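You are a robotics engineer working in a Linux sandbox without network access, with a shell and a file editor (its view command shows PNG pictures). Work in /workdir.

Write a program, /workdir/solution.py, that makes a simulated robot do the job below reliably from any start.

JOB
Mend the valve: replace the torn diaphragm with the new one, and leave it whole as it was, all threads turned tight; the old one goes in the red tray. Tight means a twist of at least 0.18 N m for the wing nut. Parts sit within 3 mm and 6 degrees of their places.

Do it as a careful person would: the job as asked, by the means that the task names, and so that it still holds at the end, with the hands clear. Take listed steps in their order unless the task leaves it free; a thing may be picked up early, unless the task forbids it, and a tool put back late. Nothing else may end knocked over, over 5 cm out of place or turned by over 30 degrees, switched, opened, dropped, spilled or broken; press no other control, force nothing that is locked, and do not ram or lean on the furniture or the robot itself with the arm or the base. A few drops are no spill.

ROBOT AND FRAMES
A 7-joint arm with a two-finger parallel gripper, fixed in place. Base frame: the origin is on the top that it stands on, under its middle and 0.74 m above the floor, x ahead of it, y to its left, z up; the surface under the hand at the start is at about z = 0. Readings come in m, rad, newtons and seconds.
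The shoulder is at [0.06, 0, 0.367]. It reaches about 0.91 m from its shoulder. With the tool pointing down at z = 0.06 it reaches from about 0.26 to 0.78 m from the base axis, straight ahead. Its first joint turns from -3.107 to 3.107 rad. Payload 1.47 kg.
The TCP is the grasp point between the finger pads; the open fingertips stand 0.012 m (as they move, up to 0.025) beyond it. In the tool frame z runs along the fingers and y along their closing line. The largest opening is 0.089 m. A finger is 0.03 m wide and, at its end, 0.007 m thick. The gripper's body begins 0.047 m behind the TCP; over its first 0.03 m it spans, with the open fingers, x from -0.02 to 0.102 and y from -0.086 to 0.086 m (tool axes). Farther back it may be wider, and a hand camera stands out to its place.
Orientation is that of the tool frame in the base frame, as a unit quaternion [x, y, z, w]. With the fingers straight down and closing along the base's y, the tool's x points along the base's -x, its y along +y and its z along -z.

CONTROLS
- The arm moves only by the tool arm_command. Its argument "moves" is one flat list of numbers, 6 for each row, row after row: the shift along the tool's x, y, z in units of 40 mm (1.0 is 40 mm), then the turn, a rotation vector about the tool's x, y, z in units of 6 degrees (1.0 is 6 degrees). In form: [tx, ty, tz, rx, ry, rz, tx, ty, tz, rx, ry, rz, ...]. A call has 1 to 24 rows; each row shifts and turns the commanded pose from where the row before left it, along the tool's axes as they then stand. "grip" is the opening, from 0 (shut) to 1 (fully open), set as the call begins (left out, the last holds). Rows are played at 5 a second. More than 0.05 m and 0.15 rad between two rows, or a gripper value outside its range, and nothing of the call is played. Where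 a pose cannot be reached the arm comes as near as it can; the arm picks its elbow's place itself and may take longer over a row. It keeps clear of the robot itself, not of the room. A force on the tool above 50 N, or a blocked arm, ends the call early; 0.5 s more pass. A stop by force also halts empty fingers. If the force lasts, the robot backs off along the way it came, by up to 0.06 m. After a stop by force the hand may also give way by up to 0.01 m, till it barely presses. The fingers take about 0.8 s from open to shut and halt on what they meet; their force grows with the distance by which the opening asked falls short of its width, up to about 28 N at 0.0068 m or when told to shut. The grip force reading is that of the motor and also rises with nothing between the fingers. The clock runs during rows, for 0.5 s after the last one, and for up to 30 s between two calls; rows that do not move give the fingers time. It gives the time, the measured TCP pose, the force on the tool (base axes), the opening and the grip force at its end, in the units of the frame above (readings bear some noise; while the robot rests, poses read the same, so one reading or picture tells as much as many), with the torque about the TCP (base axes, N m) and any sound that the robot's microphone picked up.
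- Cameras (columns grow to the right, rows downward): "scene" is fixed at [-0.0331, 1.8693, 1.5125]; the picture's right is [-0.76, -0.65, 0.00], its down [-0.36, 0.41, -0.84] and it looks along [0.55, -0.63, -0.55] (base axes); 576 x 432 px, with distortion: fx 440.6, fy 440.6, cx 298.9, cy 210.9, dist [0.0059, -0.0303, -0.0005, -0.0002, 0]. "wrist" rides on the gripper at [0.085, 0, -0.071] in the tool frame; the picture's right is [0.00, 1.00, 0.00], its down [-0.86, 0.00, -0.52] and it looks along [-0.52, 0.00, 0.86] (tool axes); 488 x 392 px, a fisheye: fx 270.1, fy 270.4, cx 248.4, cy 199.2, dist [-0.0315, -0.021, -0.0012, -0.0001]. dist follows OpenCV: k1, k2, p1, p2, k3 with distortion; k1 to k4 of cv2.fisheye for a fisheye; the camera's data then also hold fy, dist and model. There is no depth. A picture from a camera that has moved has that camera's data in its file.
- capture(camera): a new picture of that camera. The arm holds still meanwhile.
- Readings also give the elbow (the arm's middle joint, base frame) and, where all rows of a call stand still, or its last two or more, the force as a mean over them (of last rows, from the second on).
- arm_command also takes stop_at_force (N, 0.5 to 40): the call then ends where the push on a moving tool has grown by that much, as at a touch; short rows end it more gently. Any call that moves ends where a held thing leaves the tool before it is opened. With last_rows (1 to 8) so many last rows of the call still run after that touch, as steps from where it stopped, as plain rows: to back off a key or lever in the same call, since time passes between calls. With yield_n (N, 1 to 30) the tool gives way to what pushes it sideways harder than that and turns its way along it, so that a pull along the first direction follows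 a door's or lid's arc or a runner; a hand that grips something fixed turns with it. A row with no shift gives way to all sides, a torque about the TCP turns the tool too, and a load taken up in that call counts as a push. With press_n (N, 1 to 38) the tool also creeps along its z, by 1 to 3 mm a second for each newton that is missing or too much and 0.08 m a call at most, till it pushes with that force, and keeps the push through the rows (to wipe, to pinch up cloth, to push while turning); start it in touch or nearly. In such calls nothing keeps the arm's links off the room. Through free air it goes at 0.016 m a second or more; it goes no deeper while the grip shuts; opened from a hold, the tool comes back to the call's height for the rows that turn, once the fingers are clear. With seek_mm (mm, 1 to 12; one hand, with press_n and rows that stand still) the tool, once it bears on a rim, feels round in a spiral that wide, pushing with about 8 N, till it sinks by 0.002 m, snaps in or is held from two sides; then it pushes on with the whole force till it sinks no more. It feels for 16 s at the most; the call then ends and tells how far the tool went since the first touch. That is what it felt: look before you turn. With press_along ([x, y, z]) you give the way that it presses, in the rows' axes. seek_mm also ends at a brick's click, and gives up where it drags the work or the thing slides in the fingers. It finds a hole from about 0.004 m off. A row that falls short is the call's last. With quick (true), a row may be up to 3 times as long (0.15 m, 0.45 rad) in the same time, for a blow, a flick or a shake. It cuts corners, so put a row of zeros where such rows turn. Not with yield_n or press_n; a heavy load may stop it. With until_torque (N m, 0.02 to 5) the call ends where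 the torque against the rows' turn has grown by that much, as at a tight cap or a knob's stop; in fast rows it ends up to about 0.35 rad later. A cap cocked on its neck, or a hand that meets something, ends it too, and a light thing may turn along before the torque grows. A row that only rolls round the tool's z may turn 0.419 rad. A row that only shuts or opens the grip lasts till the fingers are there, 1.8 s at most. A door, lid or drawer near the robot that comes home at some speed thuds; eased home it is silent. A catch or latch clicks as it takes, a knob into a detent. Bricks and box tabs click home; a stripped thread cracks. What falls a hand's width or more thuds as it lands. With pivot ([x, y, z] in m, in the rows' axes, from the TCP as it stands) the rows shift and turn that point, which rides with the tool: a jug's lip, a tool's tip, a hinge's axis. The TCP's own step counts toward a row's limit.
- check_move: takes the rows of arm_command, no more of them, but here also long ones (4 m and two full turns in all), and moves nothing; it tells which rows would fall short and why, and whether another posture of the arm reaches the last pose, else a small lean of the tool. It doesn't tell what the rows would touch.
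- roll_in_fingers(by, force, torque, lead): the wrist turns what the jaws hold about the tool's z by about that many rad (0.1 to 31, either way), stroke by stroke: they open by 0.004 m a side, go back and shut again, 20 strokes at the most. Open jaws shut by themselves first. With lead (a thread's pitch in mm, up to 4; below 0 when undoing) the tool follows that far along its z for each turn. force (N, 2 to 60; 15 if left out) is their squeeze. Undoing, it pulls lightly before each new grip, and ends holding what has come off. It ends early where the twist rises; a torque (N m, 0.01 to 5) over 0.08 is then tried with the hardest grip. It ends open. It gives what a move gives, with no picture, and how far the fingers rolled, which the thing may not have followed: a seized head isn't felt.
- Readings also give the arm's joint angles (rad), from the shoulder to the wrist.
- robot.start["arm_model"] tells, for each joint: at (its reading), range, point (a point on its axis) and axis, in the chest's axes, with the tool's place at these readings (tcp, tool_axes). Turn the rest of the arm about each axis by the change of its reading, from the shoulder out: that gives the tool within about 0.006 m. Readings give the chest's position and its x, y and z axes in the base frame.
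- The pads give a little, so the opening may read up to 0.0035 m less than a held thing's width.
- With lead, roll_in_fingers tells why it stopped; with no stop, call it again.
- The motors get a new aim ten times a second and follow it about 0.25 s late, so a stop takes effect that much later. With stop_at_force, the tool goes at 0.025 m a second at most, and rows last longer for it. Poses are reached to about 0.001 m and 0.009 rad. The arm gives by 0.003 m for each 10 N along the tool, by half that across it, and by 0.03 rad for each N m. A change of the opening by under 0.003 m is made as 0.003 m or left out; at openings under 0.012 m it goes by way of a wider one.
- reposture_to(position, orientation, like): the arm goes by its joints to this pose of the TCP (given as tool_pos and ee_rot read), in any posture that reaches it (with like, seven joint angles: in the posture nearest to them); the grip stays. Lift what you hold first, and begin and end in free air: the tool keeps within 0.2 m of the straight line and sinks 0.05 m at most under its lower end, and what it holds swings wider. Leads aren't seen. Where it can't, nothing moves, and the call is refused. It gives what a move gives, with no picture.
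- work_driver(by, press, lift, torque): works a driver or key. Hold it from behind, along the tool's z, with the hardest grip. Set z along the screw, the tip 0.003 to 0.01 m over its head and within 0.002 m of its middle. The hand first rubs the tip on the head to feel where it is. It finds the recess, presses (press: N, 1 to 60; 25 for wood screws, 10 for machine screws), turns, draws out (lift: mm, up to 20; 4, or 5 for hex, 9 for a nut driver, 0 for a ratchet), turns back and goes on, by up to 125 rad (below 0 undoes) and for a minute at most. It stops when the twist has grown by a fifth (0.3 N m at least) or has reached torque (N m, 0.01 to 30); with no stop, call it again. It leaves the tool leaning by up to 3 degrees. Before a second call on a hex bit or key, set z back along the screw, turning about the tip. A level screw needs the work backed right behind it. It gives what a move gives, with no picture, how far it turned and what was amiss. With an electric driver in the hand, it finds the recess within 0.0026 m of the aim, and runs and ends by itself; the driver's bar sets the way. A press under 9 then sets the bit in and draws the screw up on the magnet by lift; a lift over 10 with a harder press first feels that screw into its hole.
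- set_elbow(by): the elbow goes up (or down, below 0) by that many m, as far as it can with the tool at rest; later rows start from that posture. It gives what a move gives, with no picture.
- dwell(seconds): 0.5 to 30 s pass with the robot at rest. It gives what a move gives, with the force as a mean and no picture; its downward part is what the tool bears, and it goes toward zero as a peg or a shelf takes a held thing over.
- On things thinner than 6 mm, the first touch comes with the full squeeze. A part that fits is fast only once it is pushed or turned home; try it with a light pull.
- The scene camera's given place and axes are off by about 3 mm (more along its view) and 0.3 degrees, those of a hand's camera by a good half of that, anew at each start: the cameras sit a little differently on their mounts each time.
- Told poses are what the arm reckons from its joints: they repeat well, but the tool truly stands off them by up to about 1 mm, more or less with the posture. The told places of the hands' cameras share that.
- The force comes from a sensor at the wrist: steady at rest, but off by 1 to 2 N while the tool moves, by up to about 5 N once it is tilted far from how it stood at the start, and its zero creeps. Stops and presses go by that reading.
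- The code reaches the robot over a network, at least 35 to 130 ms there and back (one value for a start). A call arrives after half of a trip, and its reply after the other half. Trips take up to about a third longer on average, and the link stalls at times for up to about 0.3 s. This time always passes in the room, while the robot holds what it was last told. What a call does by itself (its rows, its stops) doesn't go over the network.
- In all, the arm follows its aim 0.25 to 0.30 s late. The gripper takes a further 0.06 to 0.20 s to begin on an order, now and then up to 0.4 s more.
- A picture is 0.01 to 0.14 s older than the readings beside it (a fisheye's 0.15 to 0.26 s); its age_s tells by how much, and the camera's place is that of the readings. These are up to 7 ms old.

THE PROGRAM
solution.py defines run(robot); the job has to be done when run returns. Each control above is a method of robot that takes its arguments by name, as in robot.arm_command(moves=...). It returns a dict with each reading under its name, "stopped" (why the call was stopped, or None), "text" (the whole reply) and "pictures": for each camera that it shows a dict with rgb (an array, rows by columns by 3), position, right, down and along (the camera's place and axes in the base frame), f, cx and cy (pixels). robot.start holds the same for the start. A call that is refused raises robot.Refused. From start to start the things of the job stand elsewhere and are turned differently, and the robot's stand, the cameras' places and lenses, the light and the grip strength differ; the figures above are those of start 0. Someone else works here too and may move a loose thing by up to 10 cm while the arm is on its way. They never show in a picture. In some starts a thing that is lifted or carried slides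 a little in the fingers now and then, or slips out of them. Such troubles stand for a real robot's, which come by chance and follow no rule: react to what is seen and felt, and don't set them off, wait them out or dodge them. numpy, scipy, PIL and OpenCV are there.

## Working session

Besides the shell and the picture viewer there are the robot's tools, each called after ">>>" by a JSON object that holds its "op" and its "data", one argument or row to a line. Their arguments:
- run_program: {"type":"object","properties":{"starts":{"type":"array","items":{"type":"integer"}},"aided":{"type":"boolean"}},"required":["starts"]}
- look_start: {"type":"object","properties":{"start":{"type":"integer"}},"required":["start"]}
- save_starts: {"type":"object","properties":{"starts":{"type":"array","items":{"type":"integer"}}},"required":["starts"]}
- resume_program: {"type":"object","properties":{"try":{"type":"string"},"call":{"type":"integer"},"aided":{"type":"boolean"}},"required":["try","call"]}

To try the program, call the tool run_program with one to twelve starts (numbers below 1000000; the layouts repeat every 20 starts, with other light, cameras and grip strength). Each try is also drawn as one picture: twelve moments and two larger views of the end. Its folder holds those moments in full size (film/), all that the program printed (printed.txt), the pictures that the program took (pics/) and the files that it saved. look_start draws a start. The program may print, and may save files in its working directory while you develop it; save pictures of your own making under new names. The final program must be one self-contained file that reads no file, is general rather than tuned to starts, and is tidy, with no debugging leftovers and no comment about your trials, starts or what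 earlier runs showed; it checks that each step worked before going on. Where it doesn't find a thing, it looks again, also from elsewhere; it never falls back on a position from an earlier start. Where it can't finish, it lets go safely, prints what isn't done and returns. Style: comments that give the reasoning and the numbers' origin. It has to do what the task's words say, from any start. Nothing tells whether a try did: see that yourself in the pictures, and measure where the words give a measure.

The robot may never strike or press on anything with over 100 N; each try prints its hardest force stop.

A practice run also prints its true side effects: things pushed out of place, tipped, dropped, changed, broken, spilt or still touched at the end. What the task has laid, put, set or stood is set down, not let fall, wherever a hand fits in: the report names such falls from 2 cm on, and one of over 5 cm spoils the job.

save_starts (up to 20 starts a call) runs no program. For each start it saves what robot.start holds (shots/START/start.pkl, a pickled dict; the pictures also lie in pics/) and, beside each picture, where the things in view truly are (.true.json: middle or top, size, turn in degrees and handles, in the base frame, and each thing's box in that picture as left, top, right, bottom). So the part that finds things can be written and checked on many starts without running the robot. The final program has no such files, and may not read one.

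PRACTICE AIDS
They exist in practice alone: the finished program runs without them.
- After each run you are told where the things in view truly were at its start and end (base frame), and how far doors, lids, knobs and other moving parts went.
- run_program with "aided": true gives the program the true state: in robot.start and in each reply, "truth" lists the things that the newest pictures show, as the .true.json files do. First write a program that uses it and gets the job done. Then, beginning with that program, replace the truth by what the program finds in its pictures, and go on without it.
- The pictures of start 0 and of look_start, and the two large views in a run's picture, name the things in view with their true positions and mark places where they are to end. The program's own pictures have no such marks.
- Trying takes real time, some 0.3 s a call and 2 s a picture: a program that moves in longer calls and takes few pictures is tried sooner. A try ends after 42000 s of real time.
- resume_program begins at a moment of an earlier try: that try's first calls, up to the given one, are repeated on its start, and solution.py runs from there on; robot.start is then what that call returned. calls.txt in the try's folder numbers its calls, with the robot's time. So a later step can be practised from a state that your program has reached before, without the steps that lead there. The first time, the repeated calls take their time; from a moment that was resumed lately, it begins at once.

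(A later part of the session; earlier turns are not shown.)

>>> {"op": "run_program", "data": {
  "starts": [0,1,2,4,7,13],
  "aided": true
}}

```text
start 0: the program ran to its end; ended at 1163 s after 633 calls; force stops 0; side effects: none; picture: runs/018_start0/film.png
truly, at the start (base frame, m): fill valve body middle [0.546, -0.027, 0.043], turned 138.0 degrees; new diaphragm middle [0.331, -0.037, 0.013], turned 180.0 degrees; valve bonnet middle [0.546, -0.027, 0.079], turned 138.0 degrees; clamp bracket middle [0.546, -0.027, 0.072], turned 138.0 degrees; solenoid coil middle [0.549, -0.024, 0.09], turned 138.0 degrees; wing nut middle [0.578, -0.056, 0.083], turned 138.0 degrees; wing nut middle [0.514, 0.001, 0.083], turned 138.0 degrees; coil cap middle [0.546, -0.027, 0.112], turned 138.0 degrees; scrap top [0.29, -0.215, 0.004], turned 180.0 degrees; white spares tray middle [0.331, -0.037, 0.006], turned 180.0 degrees
truly, at the end (base frame, m): fill valve body middle [0.545, -0.027, 0.043], turned 138.0 degrees; valve bonnet middle [0.546, -0.027, 0.079], turned 138.0 degrees; clamp bracket middle [0.546, -0.027, 0.072], turned 138.0 degrees; solenoid coil middle [0.549, -0.024, 0.09], turned 141.0 degrees; wing nut middle [0.577, -0.056, 0.083], turned 93.0 degrees; wing nut middle [0.513, 0.001, 0.083], turned 100.0 degrees; coil cap middle [0.546, -0.027, 0.112], turned 138.0 degrees; scrap top [0.29, -0.215, 0.004], turned 180.0 degrees; white spares tray middle [0.331, -0.036, 0.006], turned 180.0 degrees; grey work tray middle [0.827, -0.163, 0.008], turned 178.0 degrees; red tray middle [0.29, -0.215, 0.013], turned 180.0 degrees; dishwasher sump middle [0.56, 0.06, -0.157], turned 0.0 degrees; valve leaflet middle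 [0.53, -0.43, 0.133], turned 180.0 degrees

start 1: the program ran to its end; ended at 429 s after 220 calls; force stops 0; side effects: fv nut0 is still touched; picture: runs/018_start1/film.png
truly, at the start (base frame, m): fill valve body middle [0.393, -0.123, 0.043], turned -175.0 degrees; new diaphragm middle [0.219, -0.113, 0.013], turned -150.0 degrees; valve bonnet middle [0.393, -0.123, 0.079], turned -175.0 degrees; clamp bracket middle [0.393, -0.123, 0.072], turned -175.0 degrees; solenoid coil middle [0.393, -0.118, 0.09], turned -175.0 degrees; wing nut middle [0.436, -0.119, 0.083], turned -175.0 degrees; wing nut middle [0.351, -0.127, 0.083], turned -175.0 degrees; coil cap middle [0.393, -0.123, 0.112], turned -175.0 degrees; scrap top [0.19, -0.315, 0.004], turned 180.0 degrees; white spares tray middle [0.219, -0.113, 0.006], turned -150.0 degrees
truly, at the end (base frame, m): fill valve body middle [0.393, -0.123, 0.043], turned -175.0 degrees; new diaphragm middle [0.219, -0.113, 0.013], turned -150.0 degrees; clamp bracket middle [0.393, -0.123, 0.072], turned -175.0 degrees; solenoid coil middle [0.37, 0.045, 0.015], turned -36.0 degrees; wing nut middle [0.334, 0.128, 0.008], turned -120.0 degrees; wing nut middle [0.592, -0.044, 0.008], turned 172.0 degrees; coil cap middle [0.558, 0.135, 0.006], turned -60.0 degrees; scrap top [0.19, -0.315, 0.004], turned 180.0 degrees; white spares tray middle [0.219, -0.113, 0.006], turned -150.0 degrees; teal t-shirt middle [0.047, -0.004, -0.15], its own corners (two of the hem, then the upper outer ends) [[0.08, 0.006, -0.172], [0.054, 0.014, -0.18], [-0.006, 0.086, -0.18], [0.068, -0.105, -0.179]], the middle of its top edge [0.003, -0.018, -0.179], 21% lying open; orange harness lead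 middle [0.357, 0.123, -0.328]; white washing tub middle [0.048, -0.005, -0.15], turned -4.0 degrees; orange harness plug middle [0.453, 0.142, -0.325], turned 2.0 degrees; first lead tray middle [0.385, 0.015, -0.329], turned 0.0 degrees
FAILED

start 2: the program ran to its end; ended at 659 s after 374 calls; force stops 0; side effects: none; picture: runs/018_start2/film.png
truly, at the start (base frame, m): fill valve body middle [0.435, -0.013, 0.043], turned -173.0 degrees; new diaphragm middle [0.277, 0.0, 0.013], turned 178.0 degrees; valve bonnet middle [0.435, -0.013, 0.079], turned -173.0 degrees; clamp bracket middle [0.435, -0.013, 0.072], turned -173.0 degrees; solenoid coil middle [0.435, -0.008, 0.09], turned -173.0 degrees; wing nut middle [0.478, -0.007, 0.083], turned -173.0 degrees; wing nut middle [0.393, -0.018, 0.083], turned -173.0 degrees; coil cap middle [0.435, -0.013, 0.112], turned -173.0 degrees; scrap top [0.24, -0.165, 0.004], turned 180.0 degrees; white spares tray middle [0.277, 0.0, 0.006], turned 178.0 degrees
truly, at the end (base frame, m): fill valve body middle [0.435, -0.013, 0.043], turned -173.0 degrees; valve bonnet middle [0.435, -0.012, 0.079], turned -161.0 degrees; clamp bracket middle [0.469, 0.175, 0.003], turned -126.0 degrees; solenoid coil middle [0.568, 0.089, 0.015], turned -65.0 degrees; wing nut middle [0.59, 0.175, 0.008], turned -165.0 degrees; wing nut middle [0.361, 0.217, 0.008], turned -133.0 degrees; coil cap middle [0.404, 0.276, 0.006], turned -21.0 degrees; scrap top [0.24, -0.165, 0.004], turned 180.0 degrees; white spares tray middle [0.277, 0.0, 0.006], turned 178.0 degrees; grey work tray middle [0.752, -0.101, 0.008], turned -177.0 degrees; red tray middle [0.24, -0.165, 0.013], turned 180.0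 degrees; white washing tub middle [0.15, 0.149, -0.15], turned 4.0 degrees
FAILED

start 4: the program ran to its end; ended at 573 s after 310 calls; force stops 0; side effects: none; picture: runs/018_start4/film.png
truly, at the start (base frame, m): fill valve body middle [0.46, -0.109, 0.043], turned 142.0 degrees; new diaphragm middle [0.276, -0.034, 0.013], turned -168.0 degrees; valve bonnet middle [0.46, -0.109, 0.079], turned 142.0 degrees; clamp bracket middle [0.46, -0.109, 0.072], turned 142.0 degrees; solenoid coil middle [0.463, -0.105, 0.09], turned 142.0 degrees; wing nut middle [0.494, -0.135, 0.083], turned 142.0 degrees; wing nut middle [0.426, -0.083, 0.083], turned 142.0 degrees; coil cap middle [0.46, -0.109, 0.112], turned 142.0 degrees; scrap top [0.24, -0.215, 0.004], turned 180.0 degrees; white spares tray middle [0.276, -0.034, 0.006], turned -168.0 degrees
truly, at the end (base frame, m): fill valve body middle [0.459, -0.109, 0.043], turned 142.0 degrees; new diaphragm middle [0.276, -0.034, 0.013], turned -168.0 degrees; valve bonnet middle [0.583, 0.0, 0.034], turned 105.0 degrees; clamp bracket middle [0.492, 0.077, 0.003], turned -140.0 degrees; solenoid coil middle [0.366, 0.081, 0.015], turned 149.0 degrees; wing nut middle [0.467, 0.197, 0.008], turned -143.0 degrees; wing nut middle [0.399, 0.156, 0.008], turned -129.0 degrees; torn diaphragm middle [0.273, -0.182, 0.013], turned 78.0 degrees; scrap top [0.24, -0.215, 0.004], turned -180.0 degrees; white spares tray middle [0.276, -0.034, 0.006], turned -168.0 degrees; red tray middle [0.24, -0.215, 0.013], turned -180.0 degrees; valve leaflet middle [0.503, -0.431, 0.133], turned -179.0 degrees
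FAILED

start 7: the program ran to its end; ended at 45 s after 28 calls; force stops 0; side effects: none; picture: runs/018_start7/film.png
truly, at the start (base frame, m): fill valve body middle [0.355, -0.064, 0.043], turned -121.0 degrees; new diaphragm middle [0.187, -0.079, 0.013], turned 175.0 degrees; valve bonnet middle [0.355, -0.064, 0.079], turned -121.0 degrees; clamp bracket middle [0.355, -0.064, 0.072], turned -121.0 degrees; solenoid coil middle [0.351, -0.062, 0.09], turned -121.0 degrees; wing nut middle [0.377, -0.027, 0.083], turned -121.0 degrees; wing nut middle [0.333, -0.101, 0.083], turned -121.0 degrees; coil cap middle [0.355, -0.064, 0.112], turned -121.0 degrees; scrap top [0.14, -0.265, 0.004], turned 180.0 degrees; white spares tray middle [0.187, -0.079, 0.006], turned 175.0 degrees; grey work tray middle [0.63, -0.21, 0.008], turned 180.0 degrees
truly, at the end (base frame, m): fill valve body middle [0.355, -0.064, 0.043], turned -121.0 degrees; new diaphragm middle [0.187, -0.079, 0.013], turned 175.0 degrees; valve bonnet middle [0.355, -0.064, 0.079], turned -121.0 degrees; clamp bracket middle [0.355, -0.064, 0.072], turned -121.0 degrees; solenoid coil middle [0.351, -0.062, 0.09], turned -121.0 degrees; coil cap middle [0.547, 0.066, 0.006], turned -97.0 degrees; grey work tray middle [0.63, -0.21, 0.008], turned 180.0 degrees; dishwasher sump middle [0.41, 0.01, -0.157], turned 0.0 degrees; white spares tray middle [0.187, -0.079, 0.006], turned 175.0 degrees
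FAILED

start 13: the program ran to its end; ended at 1165 s after 639 calls; force stops 0; side effects: none; picture: runs/018_start13/film.png
truly, at the start (base frame, m): fill valve body middle [0.532, -0.25, 0.043], turned -155.0 degrees; new diaphragm middle [0.323, -0.145, 0.013], turned -148.0 degrees; valve bonnet middle [0.532, -0.25, 0.079], turned -155.0 degrees; clamp bracket middle [0.532, -0.25, 0.072], turned -155.0 degrees; solenoid coil middle [0.53, -0.245, 0.09], turned -155.0 degrees; wing nut middle [0.571, -0.231, 0.083], turned -155.0 degrees; wing nut middle [0.493, -0.268, 0.083], turned -155.0 degrees; coil cap middle [0.532, -0.25, 0.112], turned -155.0 degrees; scrap top [0.29, -0.315, 0.004], turned 180.0 degrees; white spares tray middle [0.323, -0.145, 0.006], turned -148.0 degrees
truly, at the end (base frame, m): fill valve body middle [0.531, -0.249, 0.043], turned -155.0 degrees; valve bonnet middle [0.532, -0.25, 0.079], turned -155.0 degrees; clamp bracket middle [0.532, -0.249, 0.072], turned -155.0 degrees; solenoid coil middle [0.529, -0.245, 0.09], turned -150.0 degrees; wing nut middle [0.57, -0.231, 0.083], turned 163.0 degrees; wing nut middle [0.493, -0.267, 0.083], turned 170.0 degrees; coil cap middle [0.532, -0.25, 0.112], turned -154.0 degrees; torn diaphragm middle [0.325, -0.288, 0.013], turned -89.0 degrees; scrap top [0.29, -0.314, 0.004], turned -180.0 degrees; valve leaflet middle [0.526, -0.529, 0.133], turned 179.0 degrees; white spares tray middle [0.323, -0.145, 0.006], turned -148.0 degrees; red tray middle [0.29, -0.314, 0.013], turned -180.0 degrees; grey work tray middle [0.794, -0.253, 0.008], turned 178.0 degrees; dishwasher sump middle [0.56, -0.04, -0.157], turned 0.0 degrees
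```

```bash
cd /workdir && ls && wc -l src/*.py tmp/hooks.py
```

```text
build.sh
pics
runs
shots
solution.py
src
start0
tmp
   18 src/a_head.py
  331 src/b_vision.py
  154 src/c_arm.py
   55 src/d_parts.py
  171 src/e_scene.py
  471 src/f_job.py
   57 tmp/hooks.py
 1257 total
```

```bash
cd /workdir && cat src/a_head.py src/b_vision.py
```

```text
from functools import cached_property

import cv2
import numpy as np
from scipy.spatial.transform import Rotation

MM = 0.001
DEG = np.pi / 180
UP = np.array([0.0, 0.0, 1.0])

# The wrist camera's nominal seat in the tool frame (columns: right, down, along).
CAMERA_AT = np.array([0.085, 0.0, -0.0713])
CAMERA_AXES = np.array([[0.0, -0.85648, -0.51618], [1.0, 0.0, 0.0], [0.0, -0.51618, 0.85648]])
SHOULDER_X = 0.06
FULL_OPENING = 0.0888
ROW_SHIFT, ROW_TURN = 0.04, 6 * DEG
STILL = [0.0] * 6
GIVE = 0.3 * MM


# --------------------------------------------------------------------------
# Geometry
# --------------------------------------------------------------------------

def about_z(angle):
    c, s = np.cos(angle), np.sin(angle)
    return np.array([[c, -s, 0.0], [s, c, 0.0], [0.0, 0.0, 1.0]])


def wrap(angle, period=2 * np.pi):
    return (angle + period / 2) % period - period / 2


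def unit(v):
    return v / np.maximum(np.linalg.norm(v, axis=-1, keepdims=True), 1e-12)


class Solid:
    """A box, or a cylinder about its own z, placed in some frame (m)."""

    def __init__(self, is_round, middle, half, axes=np.eye(3)):
        self.is_round = is_round
        self.middle, self.half, self.axes = np.array(middle, float), np.array(half, float), axes

    def moved(self, turn, shift):
        return Solid(self.is_round, turn @ self.middle + shift, self.half, turn @ self.axes)

    def outline(self, eye, spacing):
        """Points on the edges that may show from the eye, with their tangents."""
        eye = (eye - self.middle) @ self.axes
        points, tangents = [], []

        def line(start, end):
            count = max(2, int(np.linalg.norm(end - start) / spacing))
            points.append(start + np.outer((np.arange(count) + 0.5) / count, end - start))
            tangents.append(np.tile(unit(end - start), (count, 1)))

        if self.is_round:
            radius, height = self.half[0], self.half[2]
            angle = np.linspace(0, 2 * np.pi, max(12, int(2 * np.pi * radius / spacing)), endpoint=False)
            c, s = np.cos(angle), np.sin(angle)
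            for end in (-height, height):
                points.append(np.column_stack([radius * c, radius * s, 0 * c + end]))
                tangents.append(np.column_stack([-s, c, 0 * c]))
            spread = np.arccos(min(1.0, radius / max(np.hypot(eye[0], eye[1]), 1e-9)))
            for side in np.arctan2(eye[1], eye[0]) + np.array([-spread, spread]):
                foot = np.array([radius * np.cos(side), radius * np.sin(side), -height])
                line(foot, foot * [1, 1, -1])
        else:
            for along in range(3):
                for a, b in ((1, 1), (1, -1), (-1, 1), (-1, -1)):
                    start = self.half * np.roll([-1, a, b], along)
                    line(start, start * np.roll([-1, 1, 1], along))
        return np.vstack(points) @ self.axes.T + self.middle, np.vstack(tangents) @ self.axes.T

    def entry(self, eye, rays, grow=0.0):
        """At what multiple of each ray from the eye the solid begins; inf where it is missed."""
        eye, rays, half = (eye - self.middle) @ self.axes, rays @ self.axes, self.half + grow
        rays = np.where(np.abs(rays) < 1e-12, 1e-12, rays)
        one, other = (-half - eye) / rays, (half - eye) / rays
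        near, far = np.minimum(one, other), np.maximum(one, other)
        if self.is_round:
            a, b = (rays[:, :2] ** 2).sum(1), rays[:, :2] @ eye[:2]
            square = b * b - a * (eye[:2] @ eye[:2] - half[0] ** 2)
            root = np.sqrt(np.maximum(square, 0.0))
            near[:, 0] = near[:, 1] = np.where(square > 0, (-b - root) / a, np.inf)
            far[:, 0] = far[:, 1] = (-b + root) / a
        near, far = near.max(1), far.min(1)
        return np.where((near < far) & (far > 0), near, np.inf)


def box(x0, x1, y0, y1, z0, z1):
    """A box between the given faces (mm)."""
    low, high = np.array([x0, y0, z0]) * MM, np.array([x1, y1, z1]) * MM
    return Solid(False, (low + high) / 2, np.abs(high - low) / 2)


def post(diameter, z0, z1, x=0.0):
    """An upright cylinder (mm)."""
    half = np.array([diameter, diameter, z1 - z0]) * MM / 2
    return Solid(True, np.array([x, 0, (z0 + z1) / 2]) * MM, half)


def pipe(diameter, y0, y1, z):
    """A cylinder that lies along y (mm)."""
    half = np.array([diameter, diameter, abs(y1 - y0)]) * MM / 2
    axes = np.array([[1.0, 0, 0], [0, 0, 1], [0, -1, 0]])
    return Solid(True, np.array([0, (y0 + y1) / 2, z]) * MM, half, axes)


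def placed(solids, turn, shift):
    return [solid.moved(turn, shift) for solid in solids]


def tip_depth(gap):
    """How far the fingertips stand beyond the TCP; found by touching the bench at these openings."""
    return np.interp(gap, np.array([0, 13, 27, 40, 53, 70, 89]) * MM,
                     np.array([24.5, 25, 25, 24.1, 22.4, 18.6, 12.2]) * MM)


def finger_solids(gap):
    """Both fingers in the tool frame: the 30 x 7 mm ends, and the wider linkage behind them."""
    tip, inner = tip_depth(gap) / MM, gap / MM / 2
    solids = []
    for side in (-1, 1):
        solids.append(box(-15, 15, side * inner, side * (inner + 7), tip - 60, tip))
        solids.append(box(-15, 15, side * inner, side * (inner + 13), tip - 60, tip - 17))
        solids.append(box(-20, 20, side * inner, side * (inner + 45), tip - 90, tip - 42))
    return solids


# The gripper's body and the camera, with a margin for what is wider farther back.
HAND_BODY = box(-45, 108, -88, 88, -200, -47)


# --------------------------------------------------------------------------
# Pictures
# --------------------------------------------------------------------------

class View:
    """A wrist picture, with the camera's place corrected by the calibration of its mount."""

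    def __init__(self, picture, gap, mount):
        self.picture, self.gap = picture, gap
        told = np.column_stack([picture['right'], picture['down'], picture['along']])
        # The camera's axes are told to four decimals, so they also give the best tool pose.
        self.tool_axes = Rotation.from_matrix(told @ CAMERA_AXES.T).as_matrix()
        self.tool = np.array(picture['position']) - self.tool_axes @ CAMERA_AT
        self.hand = placed(finger_solids(gap), self.tool_axes, self.tool)
        self.remount(mount)
        self.rgb = cv2.GaussianBlur(picture['rgb'].astype(np.float32), (0, 0), 0.7)

    def remount(self, mount):
        """mount: the camera's shift and rotation vector from its nominal seat, in tool axes."""
        self.eye = self.tool + self.tool_axes @ (CAMERA_AT + mount[:3])
        self.axes = self.tool_axes @ Rotation.from_rotvec(mount[3:6]).as_matrix() @ CAMERA_AXES

    def project(self, points):
        lens = self.picture
        local = (points - self.eye) @ self.axes
        off = np.maximum(np.hypot(local[..., 0], local[..., 1]), 1e-12)
        angle = np.minimum(np.arctan2(off, local[..., 2]), 1.4)
        scale = angle * np.polyval([*lens['dist'][3::-1], 1.0], angle ** 2) / off
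        return np.stack([lens['cx'] + lens['f'] * scale * local[..., 0],
                         lens['cy'] + lens['fy'] * scale * local[..., 1]], -1)

    def rays(self, pixels):
        lens = self.picture
        flat = (np.asarray(pixels, float) - [lens['cx'], lens['cy']]) / [lens['f'], lens['fy']]
        bent = np.maximum(np.linalg.norm(flat, axis=-1, keepdims=True), 1e-12)
        angle = bent
        for _ in range(6):
            angle = bent / np.polyval([*lens['dist'][3::-1], 1.0], np.minimum(angle, 1.4) ** 2)
        return np.concatenate([flat / bent * np.sin(angle), np.cos(angle)], -1) @ self.axes.T

    def on_level(self, pixels, z):
        rays = self.rays(pixels)
        return self.eye + rays * (z - self.eye[2]) / np.minimum(rays[..., 2:], -1e-6)

    def shows(self, points, fingers=2 * MM):
        """Which points lie in the picture, clear of its dark corners, the hand's body and the fingers."""
        pixels = self.project(points)
        height, width = self.rgb.shape[:2]
        clear = (pixels > 6).all(1) & (pixels[:, 0] < width - 6) & (pixels[:, 1] < height - 50)
        clear &= np.linalg.norm(pixels - [width / 2, height / 2], axis=1) < 0.51 * width
        for solid in self.hand:
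            clear &= solid.entry(self.eye, points - self.eye, fingers) > 1
        return clear

    def sample(self, pixels, image=None):
        image = self.rgb if image is None else image
        flat = np.asarray(pixels, np.float32).reshape(-1, 2)
        # cv2.remap wants a map of fewer than 32767 rows and columns.
        padded = np.zeros((-(-max(len(flat), 1) // 1024) * 1024, 2), np.float32)
        padded[:len(flat)] = flat
        values = cv2.remap(image, padded.reshape(-1, 1024, 2), None, cv2.INTER_LINEAR,
                           borderMode=cv2.BORDER_REPLICATE)
        return values.reshape(len(padded), -1)[:len(flat)].reshape(*np.shape(pixels)[:-1], -1)

    def edges(self, solids, others=(), spacing=1.5 * MM, fingers=2 * MM):
        """The solids' visible edge points, and the edges' normals in the picture."""
        parts = [solid.outline(self.eye, spacing) for solid in solids]
        points, tangents = np.vstack([p[0] for p in parts]), np.vstack([p[1] for p in parts])
        seen = self.shows(points, fingers)
        for solid in [*solids, *others]:
            seen &= solid.entry(self.eye, points - self.eye, -0.05 * MM) > 1
        along = unit(self.project(points + 0.1 * MM * tangents) - self.project(points))
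        return points[seen], along[seen, ::-1] * [1, -1]

    def snap_to_edges(self, points, normals, reach):
        """Where the picture's edge crosses each normal, within reach (px), and how sure that is."""
        steps = np.arange(-reach - 1.0, reach + 1.01, 0.5)
        start = self.project(points)
        line = start[:, None] + steps[None, :, None] * normals[:, None]
        side = normals[:, None, ::-1] * [1, -1]
        colour = sum(self.sample(line + k * side) for k in (-1, 0, 1)) / 3
        # The root of the grey level evens out edges in light and in shade.
        colour = np.sqrt(colour + 8)
        slope = np.linalg.norm(colour[:, 2:] - colour[:, :-2], axis=2)
        before, middle, after = slope[:, :-2], slope[:, 1:-1], slope[:, 2:]
        steps = steps[2:-2]
        merit = np.where((middle >= before) & (middle > after), middle, 0.0)
        merit = np.sqrt(merit) * np.exp(-0.5 * (steps / (0.7 * reach)) ** 2)
        best = (np.arange(len(points)), merit.argmax(1))
        curve = np.minimum(before[best] - 2 * middle[best] + after[best], -1e-6)
        shift = steps[best[1]] + 0.5 * np.clip(0.5 * (before[best] - after[best]) / curve, -0.5, 0.5)
        sure = np.where(merit[best] > 0, np.clip((middle[best] - 0.15) / 0.6, 0, 1), 0.0)
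        return start + shift[:, None] * normals, sure

    @cached_property
    def edge_maps(self):
        """For eight directions of the normal, how surely such an edge passes near each pixel."""
        colour = np.sqrt(self.rgb + 8)
        dx, dy = (cv2.Sobel(colour, cv2.CV_32F, *order) / 8 for order in ((1, 0), (0, 1)))
        slopes = [np.linalg.norm(dx * np.cos(a) + dy * np.sin(a), axis=2) for a in np.arange(8) * np.pi / 8]
        maps = [np.clip((slopes[k] - slopes[k - 4] - 0.15) / 0.8, 0, 1).astype(np.float32) for k in range(8)]
        return np.array([cv2.GaussianBlur(m, (0, 0), 1.0) for m in maps])

    @cached_property
    def tints(self):
        """Log red, green and blue against the bench's wood, which takes out the light's strength and cast."""
        logs = np.log(self.rgb + 6)
        red, green, blue = np.moveaxis(logs, 2, 0)
        woody = (abs(red - green - 0.3) < 0.17) & (abs(green - blue - 0.33) < 0.22)
        woody[:, :100] = woody[:, -100:] = woody[-130:] = False
        return logs - (np.median(logs[woody], axis=0) if woody.sum() > 500 else np.log([150, 115, 85])).astype(np.float32)

    def painted(self, paint):
        """Mask of the pixels that have one of the PAINTS."""
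        return PAINTS[paint](*np.moveaxis(self.tints, 2, 0)).astype(np.float32)

    def plan(self, paint, points):
        """Which of the points show, in that paint."""
        return (self.sample(self.project(points), self.painted(paint))[:, 0] > 0.5) & self.shows(points)


# Limits lie halfway between each colour's tint and that of the nearest other colour in the scene.
PAINTS = {
    'wood': lambda r, g, b: (abs(r - g) < 0.08) & (abs(b - g) < 0.10) & (g < 0.24) & (g > -0.9),
    'red': lambda r, g, b: r - g > 0.4,
    'yellow': lambda r, g, b: (g - b > 0.18) & (g - r > -0.1) & (g - r < 0.3) & (g > -0.6),
    'green': lambda r, g, b: (g - r > 0.55) & (g - b > -0.25),
    'blue': lambda r, g, b: (b - r > 0.62) & (b - g > 0.38),
}


def agreement(view, solids, others=()):
    """The share of the solids' visible edges that the picture confirms to about a pixel."""
    points, normals = view.edges(solids, others)
    if len(points) < 12:
        return 0.0
    found, sure = view.snap_to_edges(points, normals, 2.0)
    return float(np.mean(sure * np.exp(-0.5 * ((found - view.project(points)) ** 2).sum(1))))


SHIFTS = np.eye(6)[:2]
SHIFTS_AND_YAW = np.eye(6)[[0, 1, 5]]


def fit_edges(views, solids, position, axes, others=(), freedom=SHIFTS_AND_YAW, reaches=(5, 3, 2, 2), mount=None):
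    """Move a model until its edges lie on those in the pictures; returns its position and axes.

    freedom lists the twists (shift, rotation vector) that it may make. If a mount is given, the
    camera's seat is fitted with it, in place."""
    size = max(np.linalg.norm(solid.middle) + solid.half.max() for solid in solids)
    twists = freedom * np.repeat([MM, MM / size], 3)
    seats = np.diag([MM] * 3 + [3 * MM] * 3) if mount is not None else np.zeros((0, 6))
    for reach in reaches:
        misses, slopes, weights = [], [], []
        for view in views:
            points, normals = view.edges(placed(solids, axes, position), others, max(MM, size / 40))
            if not len(points):
                continue
            found, sure = view.snap_to_edges(points, normals, reach)
            pixels = view.project(points)
            moved = [view.project(points + t[:3] + np.cross(t[3:], points - position)) for t in twists]
            for seat in seats:
                view.remount(mount + seat)
                moved.append(view.project(points))
            misses.append(((found - pixels) * normals).sum(1))
            slopes.append(np.column_stack([((m - pixels) * normals).sum(1) for m in moved]))
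            weights.append(sure)
        if not misses:
            break
        miss, slope, sure = np.concatenate(misses), np.vstack(slopes), np.concatenate(weights)
        step, tether = np.zeros(slope.shape[1]), np.zeros(slope.shape[1])
        if mount is not None:
            tether[len(twists):] = mount / np.diag(seats)
        # Edges that belong to something else are weighted down; the seat is tied to its nominal place.
        stiffness = np.r_[np.full(len(twists), 0.3), np.full(len(seats), 4.0)]
        for _ in range(5):
            weight = sure / (1 + ((miss - slope @ step) / (0.3 * reach)) ** 2)
            step = np.linalg.solve(slope.T @ (slope * weight[:, None]) + np.diag(stiffness),
                                   slope.T @ (weight * miss) - stiffness * tether)
        twist = step[:len(twists)] @ twists
        position, axes = position + twist[:3], Rotation.from_rotvec(twist[3:]).as_matrix() @ axes
        if mount is not None:
            mount += step[len(twists):] @ seats
            for view in views:
                view.remount(mount)
    return position, axes


def likely_poses(view, solids, middle, radius, attitudes, count):
    """Try a model in each attitude all over a level patch; returns the poses that meet the most edges.

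    Within a tile of 48 mm the model looks alike, so its outline is worked out once a tile."""
    tile = 48 * MM
    size = max(np.linalg.norm(solid.middle) + solid.half.max() for solid in solids)
    fine = np.linspace(-tile / 2, tile / 2, 25)
    fine = np.stack(np.meshgrid(fine, fine), -1).reshape(-1, 2)
    tiles = np.arange(-round(radius / tile), round(radius / tile) + 1) * tile
    height, width = view.rgb.shape[:2]
    poses = []
    for offset in ([x, y, 0] for x in tiles for y in tiles if np.hypot(x, y) < radius + tile / 2):
        for axes in attitudes:
            shape = placed(solids, axes, middle + offset)
            points, normals = view.edges(shape, spacing=size / 12, fingers=-5 * MM)
            if len(points) < 20:
                break
            pixels = view.project(points)
            slopes = np.array([(view.project(points + s) - view.project(points - s)) / (2 * tile / 3)
                               for s in np.eye(3)[:2] * tile / 3])
            u, v = np.moveaxis(np.rint(pixels + np.tensordot(fine, slopes, 1)).astype(int), 2, 0)
            kinds = np.rint(np.arctan2(normals[:, 1], normals[:, 0]) / np.pi * 8).astype(int) % 8
            merit = view.edge_maps[kinds, v.clip(0, height - 1), u.clip(0, width - 1)].sum(1) / (len(points) + 10)
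            poses.append((merit.max(), middle + offset + [*fine[merit.argmax()], 0], axes))
    poses.sort(key=lambda pose: -pose[0])
    return [pose[1:] for pose in poses[:count]]
```

```bash
cd /workdir && cat src/c_arm.py src/d_parts.py
```

```text
# --------------------------------------------------------------------------
# The arm
# --------------------------------------------------------------------------

class Trouble(Exception):
    """A step that did not work."""


class Dropped(Trouble):
    """The held part has left the fingers."""


def pointing_down(yaw, lean=0.0):
    """Tool axes with the camera's side towards yaw; lean tips the fingers towards that side."""
    return about_z(yaw) @ np.diag([1.0, -1.0, -1.0]) @ Rotation.from_rotvec([0, lean, 0]).as_matrix()


def yaw_of(axes):
    return np.arctan2(axes[1, 0], axes[0, 0])


def bearing(point):
    """Direction of a point from the first joint's axis. With the camera turned that way the
    last joint is in the middle of its range of +-175 degrees."""
    return np.arctan2(point[1], point[0] - SHOULDER_X)


def reach_of(point):
    return np.hypot(point[..., 0] - SHOULDER_X, point[..., 1])


def at_height(point, z):
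    return np.array([point[0], point[1], z], float)


def rows_between(start, start_axes, end, end_axes, step, turn):
    """Rows along a straight line, rolling the way that keeps the last joint in its range."""
    here, there = bearing(start), bearing(end)
    roll = there + wrap(yaw_of(end_axes) - there) - here - wrap(yaw_of(start_axes) - here)
    tilt = Rotation.from_matrix((about_z(roll) @ start_axes).T @ end_axes).as_rotvec()
    count = max(1, int(np.ceil(max(np.linalg.norm(end - start) / step, (abs(roll) + np.linalg.norm(tilt)) / turn))))
    stages = [about_z(roll * t) @ start_axes @ Rotation.from_rotvec(tilt * t).as_matrix()
              for t in np.linspace(0, 1, count + 1)]
    return [[*(a.T @ (end - start) / count / ROW_SHIFT), *(Rotation.from_matrix(a.T @ b).as_rotvec() / ROW_TURN)]
            for a, b in zip(stages, stages[1:])]


class Arm:
    """Turns poses in the base frame into rows. Rows count from the commanded pose, which the
    robot doesn't tell, so it is tracked here and pulled towards the measured one in free air."""

    def __init__(self, robot):
        self.robot, self.now = robot, robot.start
        self.aim, self.aim_axes = self.position, self.axes
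        self.mount = np.zeros(6)

    @property
    def position(self):
        return np.array(self.now['tool_pos'], float)

    @property
    def axes(self):
        return Rotation.from_quat(self.now['ee_rot']).as_matrix()

    @property
    def force(self):
        return np.array(self.now['force'], float)

    @property
    def twist(self):
        """The torque about the vertical; above 0 it resists a clockwise turn."""
        return self.now['moment'][2]

    @property
    def gap(self):
        return self.now['finger_gap']

    def play(self, rows, opening=None, **options):
        if opening is not None:
            options['grip'] = float(np.clip(opening / FULL_OPENING, 0, 1))
        self.now = self.robot.arm_command(moves=[float(x) for row in rows for x in row], **options)
        return self.now['stopped']

    def rest(self, rows=3, opening=None):
        """Stand still, to let the fingers move or to get the force as a mean."""
        self.play([STILL] * rows, opening)
        return self.force

    def resync(self):
        self.aim, self.aim_axes = self.position, self.axes

    def press(self, force, rows=2, **options):
        """Push down with that force. The commanded pose ends deeper than the tool by what the arm gives."""
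        self.play([STILL] * rows, press_n=force, **options)
        self.resync()
        self.aim[2] -= self.force[2] * GIVE

    def move(self, position, axes=None, step=30 * MM, turn=0.14, free=True, before=0, after=0, **options):
        """Go in a straight line, with so many rows of rest before and after.
        Returns why the robot stopped short, or None."""
        position = np.array(position, float)
        axes = self.aim_axes if axes is None else axes
        start, start_axes = self.aim, self.aim_axes
        rows = [STILL] * before + rows_between(start, start_axes, position, axes, step, turn) + [STILL] * after
        self.aim, self.aim_axes = position, axes
        calls = -(-len(rows) // 24)
        for part in np.array_split(np.array(rows, float), calls):
            stopped = self.play(part, **options)
            if stopped:
                # After a touch the commanded pose lies on the row's line, as far as the tool got.
                way = unit(position - start)
                self.aim = start + way * (way @ (self.position - start))
                if 'line' not in stopped or np.abs(axes - start_axes).max() > 0.02:
                    self.resync()
                return stopped
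        if free:
            # Poses scatter by up to 1 mm and 0.009 rad; more than that is a drift of the tracked pose.
            miss = self.position - self.aim
            twist = Rotation.from_matrix(self.aim_axes.T @ self.axes).as_rotvec()
            self.aim = self.aim + miss * (1.0 if np.linalg.norm(miss) > 1.8 * MM else 0.3)
            self.aim_axes = self.aim_axes @ Rotation.from_rotvec(
                twist * (1.0 if np.linalg.norm(twist) > 0.012 else 0.3)).as_matrix()
        return None

    def settle(self, position, axes, within):
        """Step on until the measured place is that near, sideways, to the wanted one."""
        for _ in range(4):
            miss = self.position - position
            if np.linalg.norm(miss[:2]) < within and abs(miss[2]) < 1.2 * MM:
                break
            self.aim = self.aim + 0.6 * (self.position - self.aim)
            self.move(position, axes, free=False, after=1)

    def reaches(self, *poses):
        """Whether straight lines through these poses are in reach from here."""
        rows, last = [], (self.aim, self.aim_axes)
        for pose in poses:
            rows += rows_between(*last, *pose, step=0.2, turn=1.0)
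            last = pose
        return 'every row is in reach' in self.robot.check_move(moves=[float(x) for row in rows for x in row])['text']

    def reposture(self, position, axes):
        """Go by the joints into the elbow-up posture."""
        roll = wrap(bearing(position) - yaw_of(axes))
        self.now = self.robot.reposture_to(
            position=[float(x) for x in position], orientation=Rotation.from_matrix(axes).as_quat().tolist(),
            like=[float(bearing(position)), 0.2, 0.0, 2.2, 0.0, 0.7, float(roll)])
        self.aim, self.aim_axes = np.array(position, float), axes

    def look(self):
        self.now = {**self.now, **self.robot.capture(camera='wrist')}
        return View(self.now['pictures']['wrist'], self.gap, self.mount)


# --------------------------------------------------------------------------
# The valve and its parts (mm; sizes fitted to pictures of them from many sides)
# --------------------------------------------------------------------------

STUD_X = 43.0
VALVE_SEEN, PART_SEEN = 0.42, 0.35

# x runs from stud to stud; the thin port and the coil's terminals point to -y.
VALVE_BODY = [
    box(-75, 75, -55, 55, 0, 13.6), post(43, 13.6, 45), box(-53.5, 53.5, -10.5, 10.5, 13.6, 23),
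    pipe(14.7, -15, -50.2, 28), pipe(26, 15, 49.2, 29),
    *(post(11, 23, 69, x) for x in (-STUD_X, STUD_X)), *(post(4.6, 69, 85, x) for x in (-STUD_X, STUD_X))]


def wing(side):
    axes = Rotation.from_rotvec([0, side * 24 * DEG, 0]).as_matrix()
    return Solid(False, np.array([side * 9, 0, 10]) * MM, np.array([3.2, 1.4, 6]) * MM, axes)


class Part:
    """A loose part: its shape with z = 0 at its foot, its seat on the valve, its grip, and where it is now.

    grip is the TCP's height over the foot, width what the fingers read when they hold it, and
    period the turn after which it looks the same (0 for a round one). Its x is the tool's x."""

    def __init__(self, name, solids, seat, entry, grip, width, opening, period=0.0, paint=None, x=0.0, yaw=0.0):
        self.name, self.solids, self.period, self.paint = name, solids, period, paint
        self.seat, self.seat_yaw = np.array([x, 0, seat]) * MM, yaw
        self.entry, self.grip, self.width, self.opening = entry * MM, grip * MM, width * MM, opening * MM
        rim = np.vstack([solid.outline(UP, 2 * MM)[0] for solid in solids])
        self.radius, self.height = np.hypot(rim[:, 0], rim[:, 1]).max(), rim[:, 2].max()
        self.where, self.position, self.axes = 'valve', None, np.eye(3)
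        self.spot = self.hold = self.yaw = None

    @property
    def shape(self):
        return placed(self.solids, self.axes, self.position)


def make_parts():
    diaphragm = [post(26, 0, 4), post(15, 4, 18)]
    nut = [post(11.7, 0, 9), wing(-1), wing(1)]
    return {part.name: part for part in (
        Part('cap', [post(24, 0, 11.5)], 106, 7, 26.5, 24, 46, paint='yellow'),
        Part('coil', [post(33.8, 0, 28.5), box(15, 21, -8, 8, 4, 22)], 75, 38, 43, 33.8, 54, 360 * DEG, 'green',
             yaw=-90 * DEG),
        Part('first wing nut', nut, 75, 10, 27, 12, 36, 180 * DEG, x=STUD_X),
        Part('second wing nut', nut, 75, 10, 27, 12, 36, 180 * DEG, x=-STUD_X),
        Part('bracket', [box(-55, 55, -17, 17, 0, 5.7)], 69, 44, 25.8, 33.8, 54, 180 * DEG),
        Part('bonnet', [post(42, 0, 24), post(14.9, 24, 68)], 45, 40, 67, 14.8, 38),
        Part('plunger', [post(8, 0, 30)], 55, 8, 40, 7.9, 32),
        Part('torn diaphragm', diaphragm, 45, 5, 33, 8, 34),
        Part('new diaphragm', diaphragm, 45, 5, 33, 8, 34, paint='blue'))}
```

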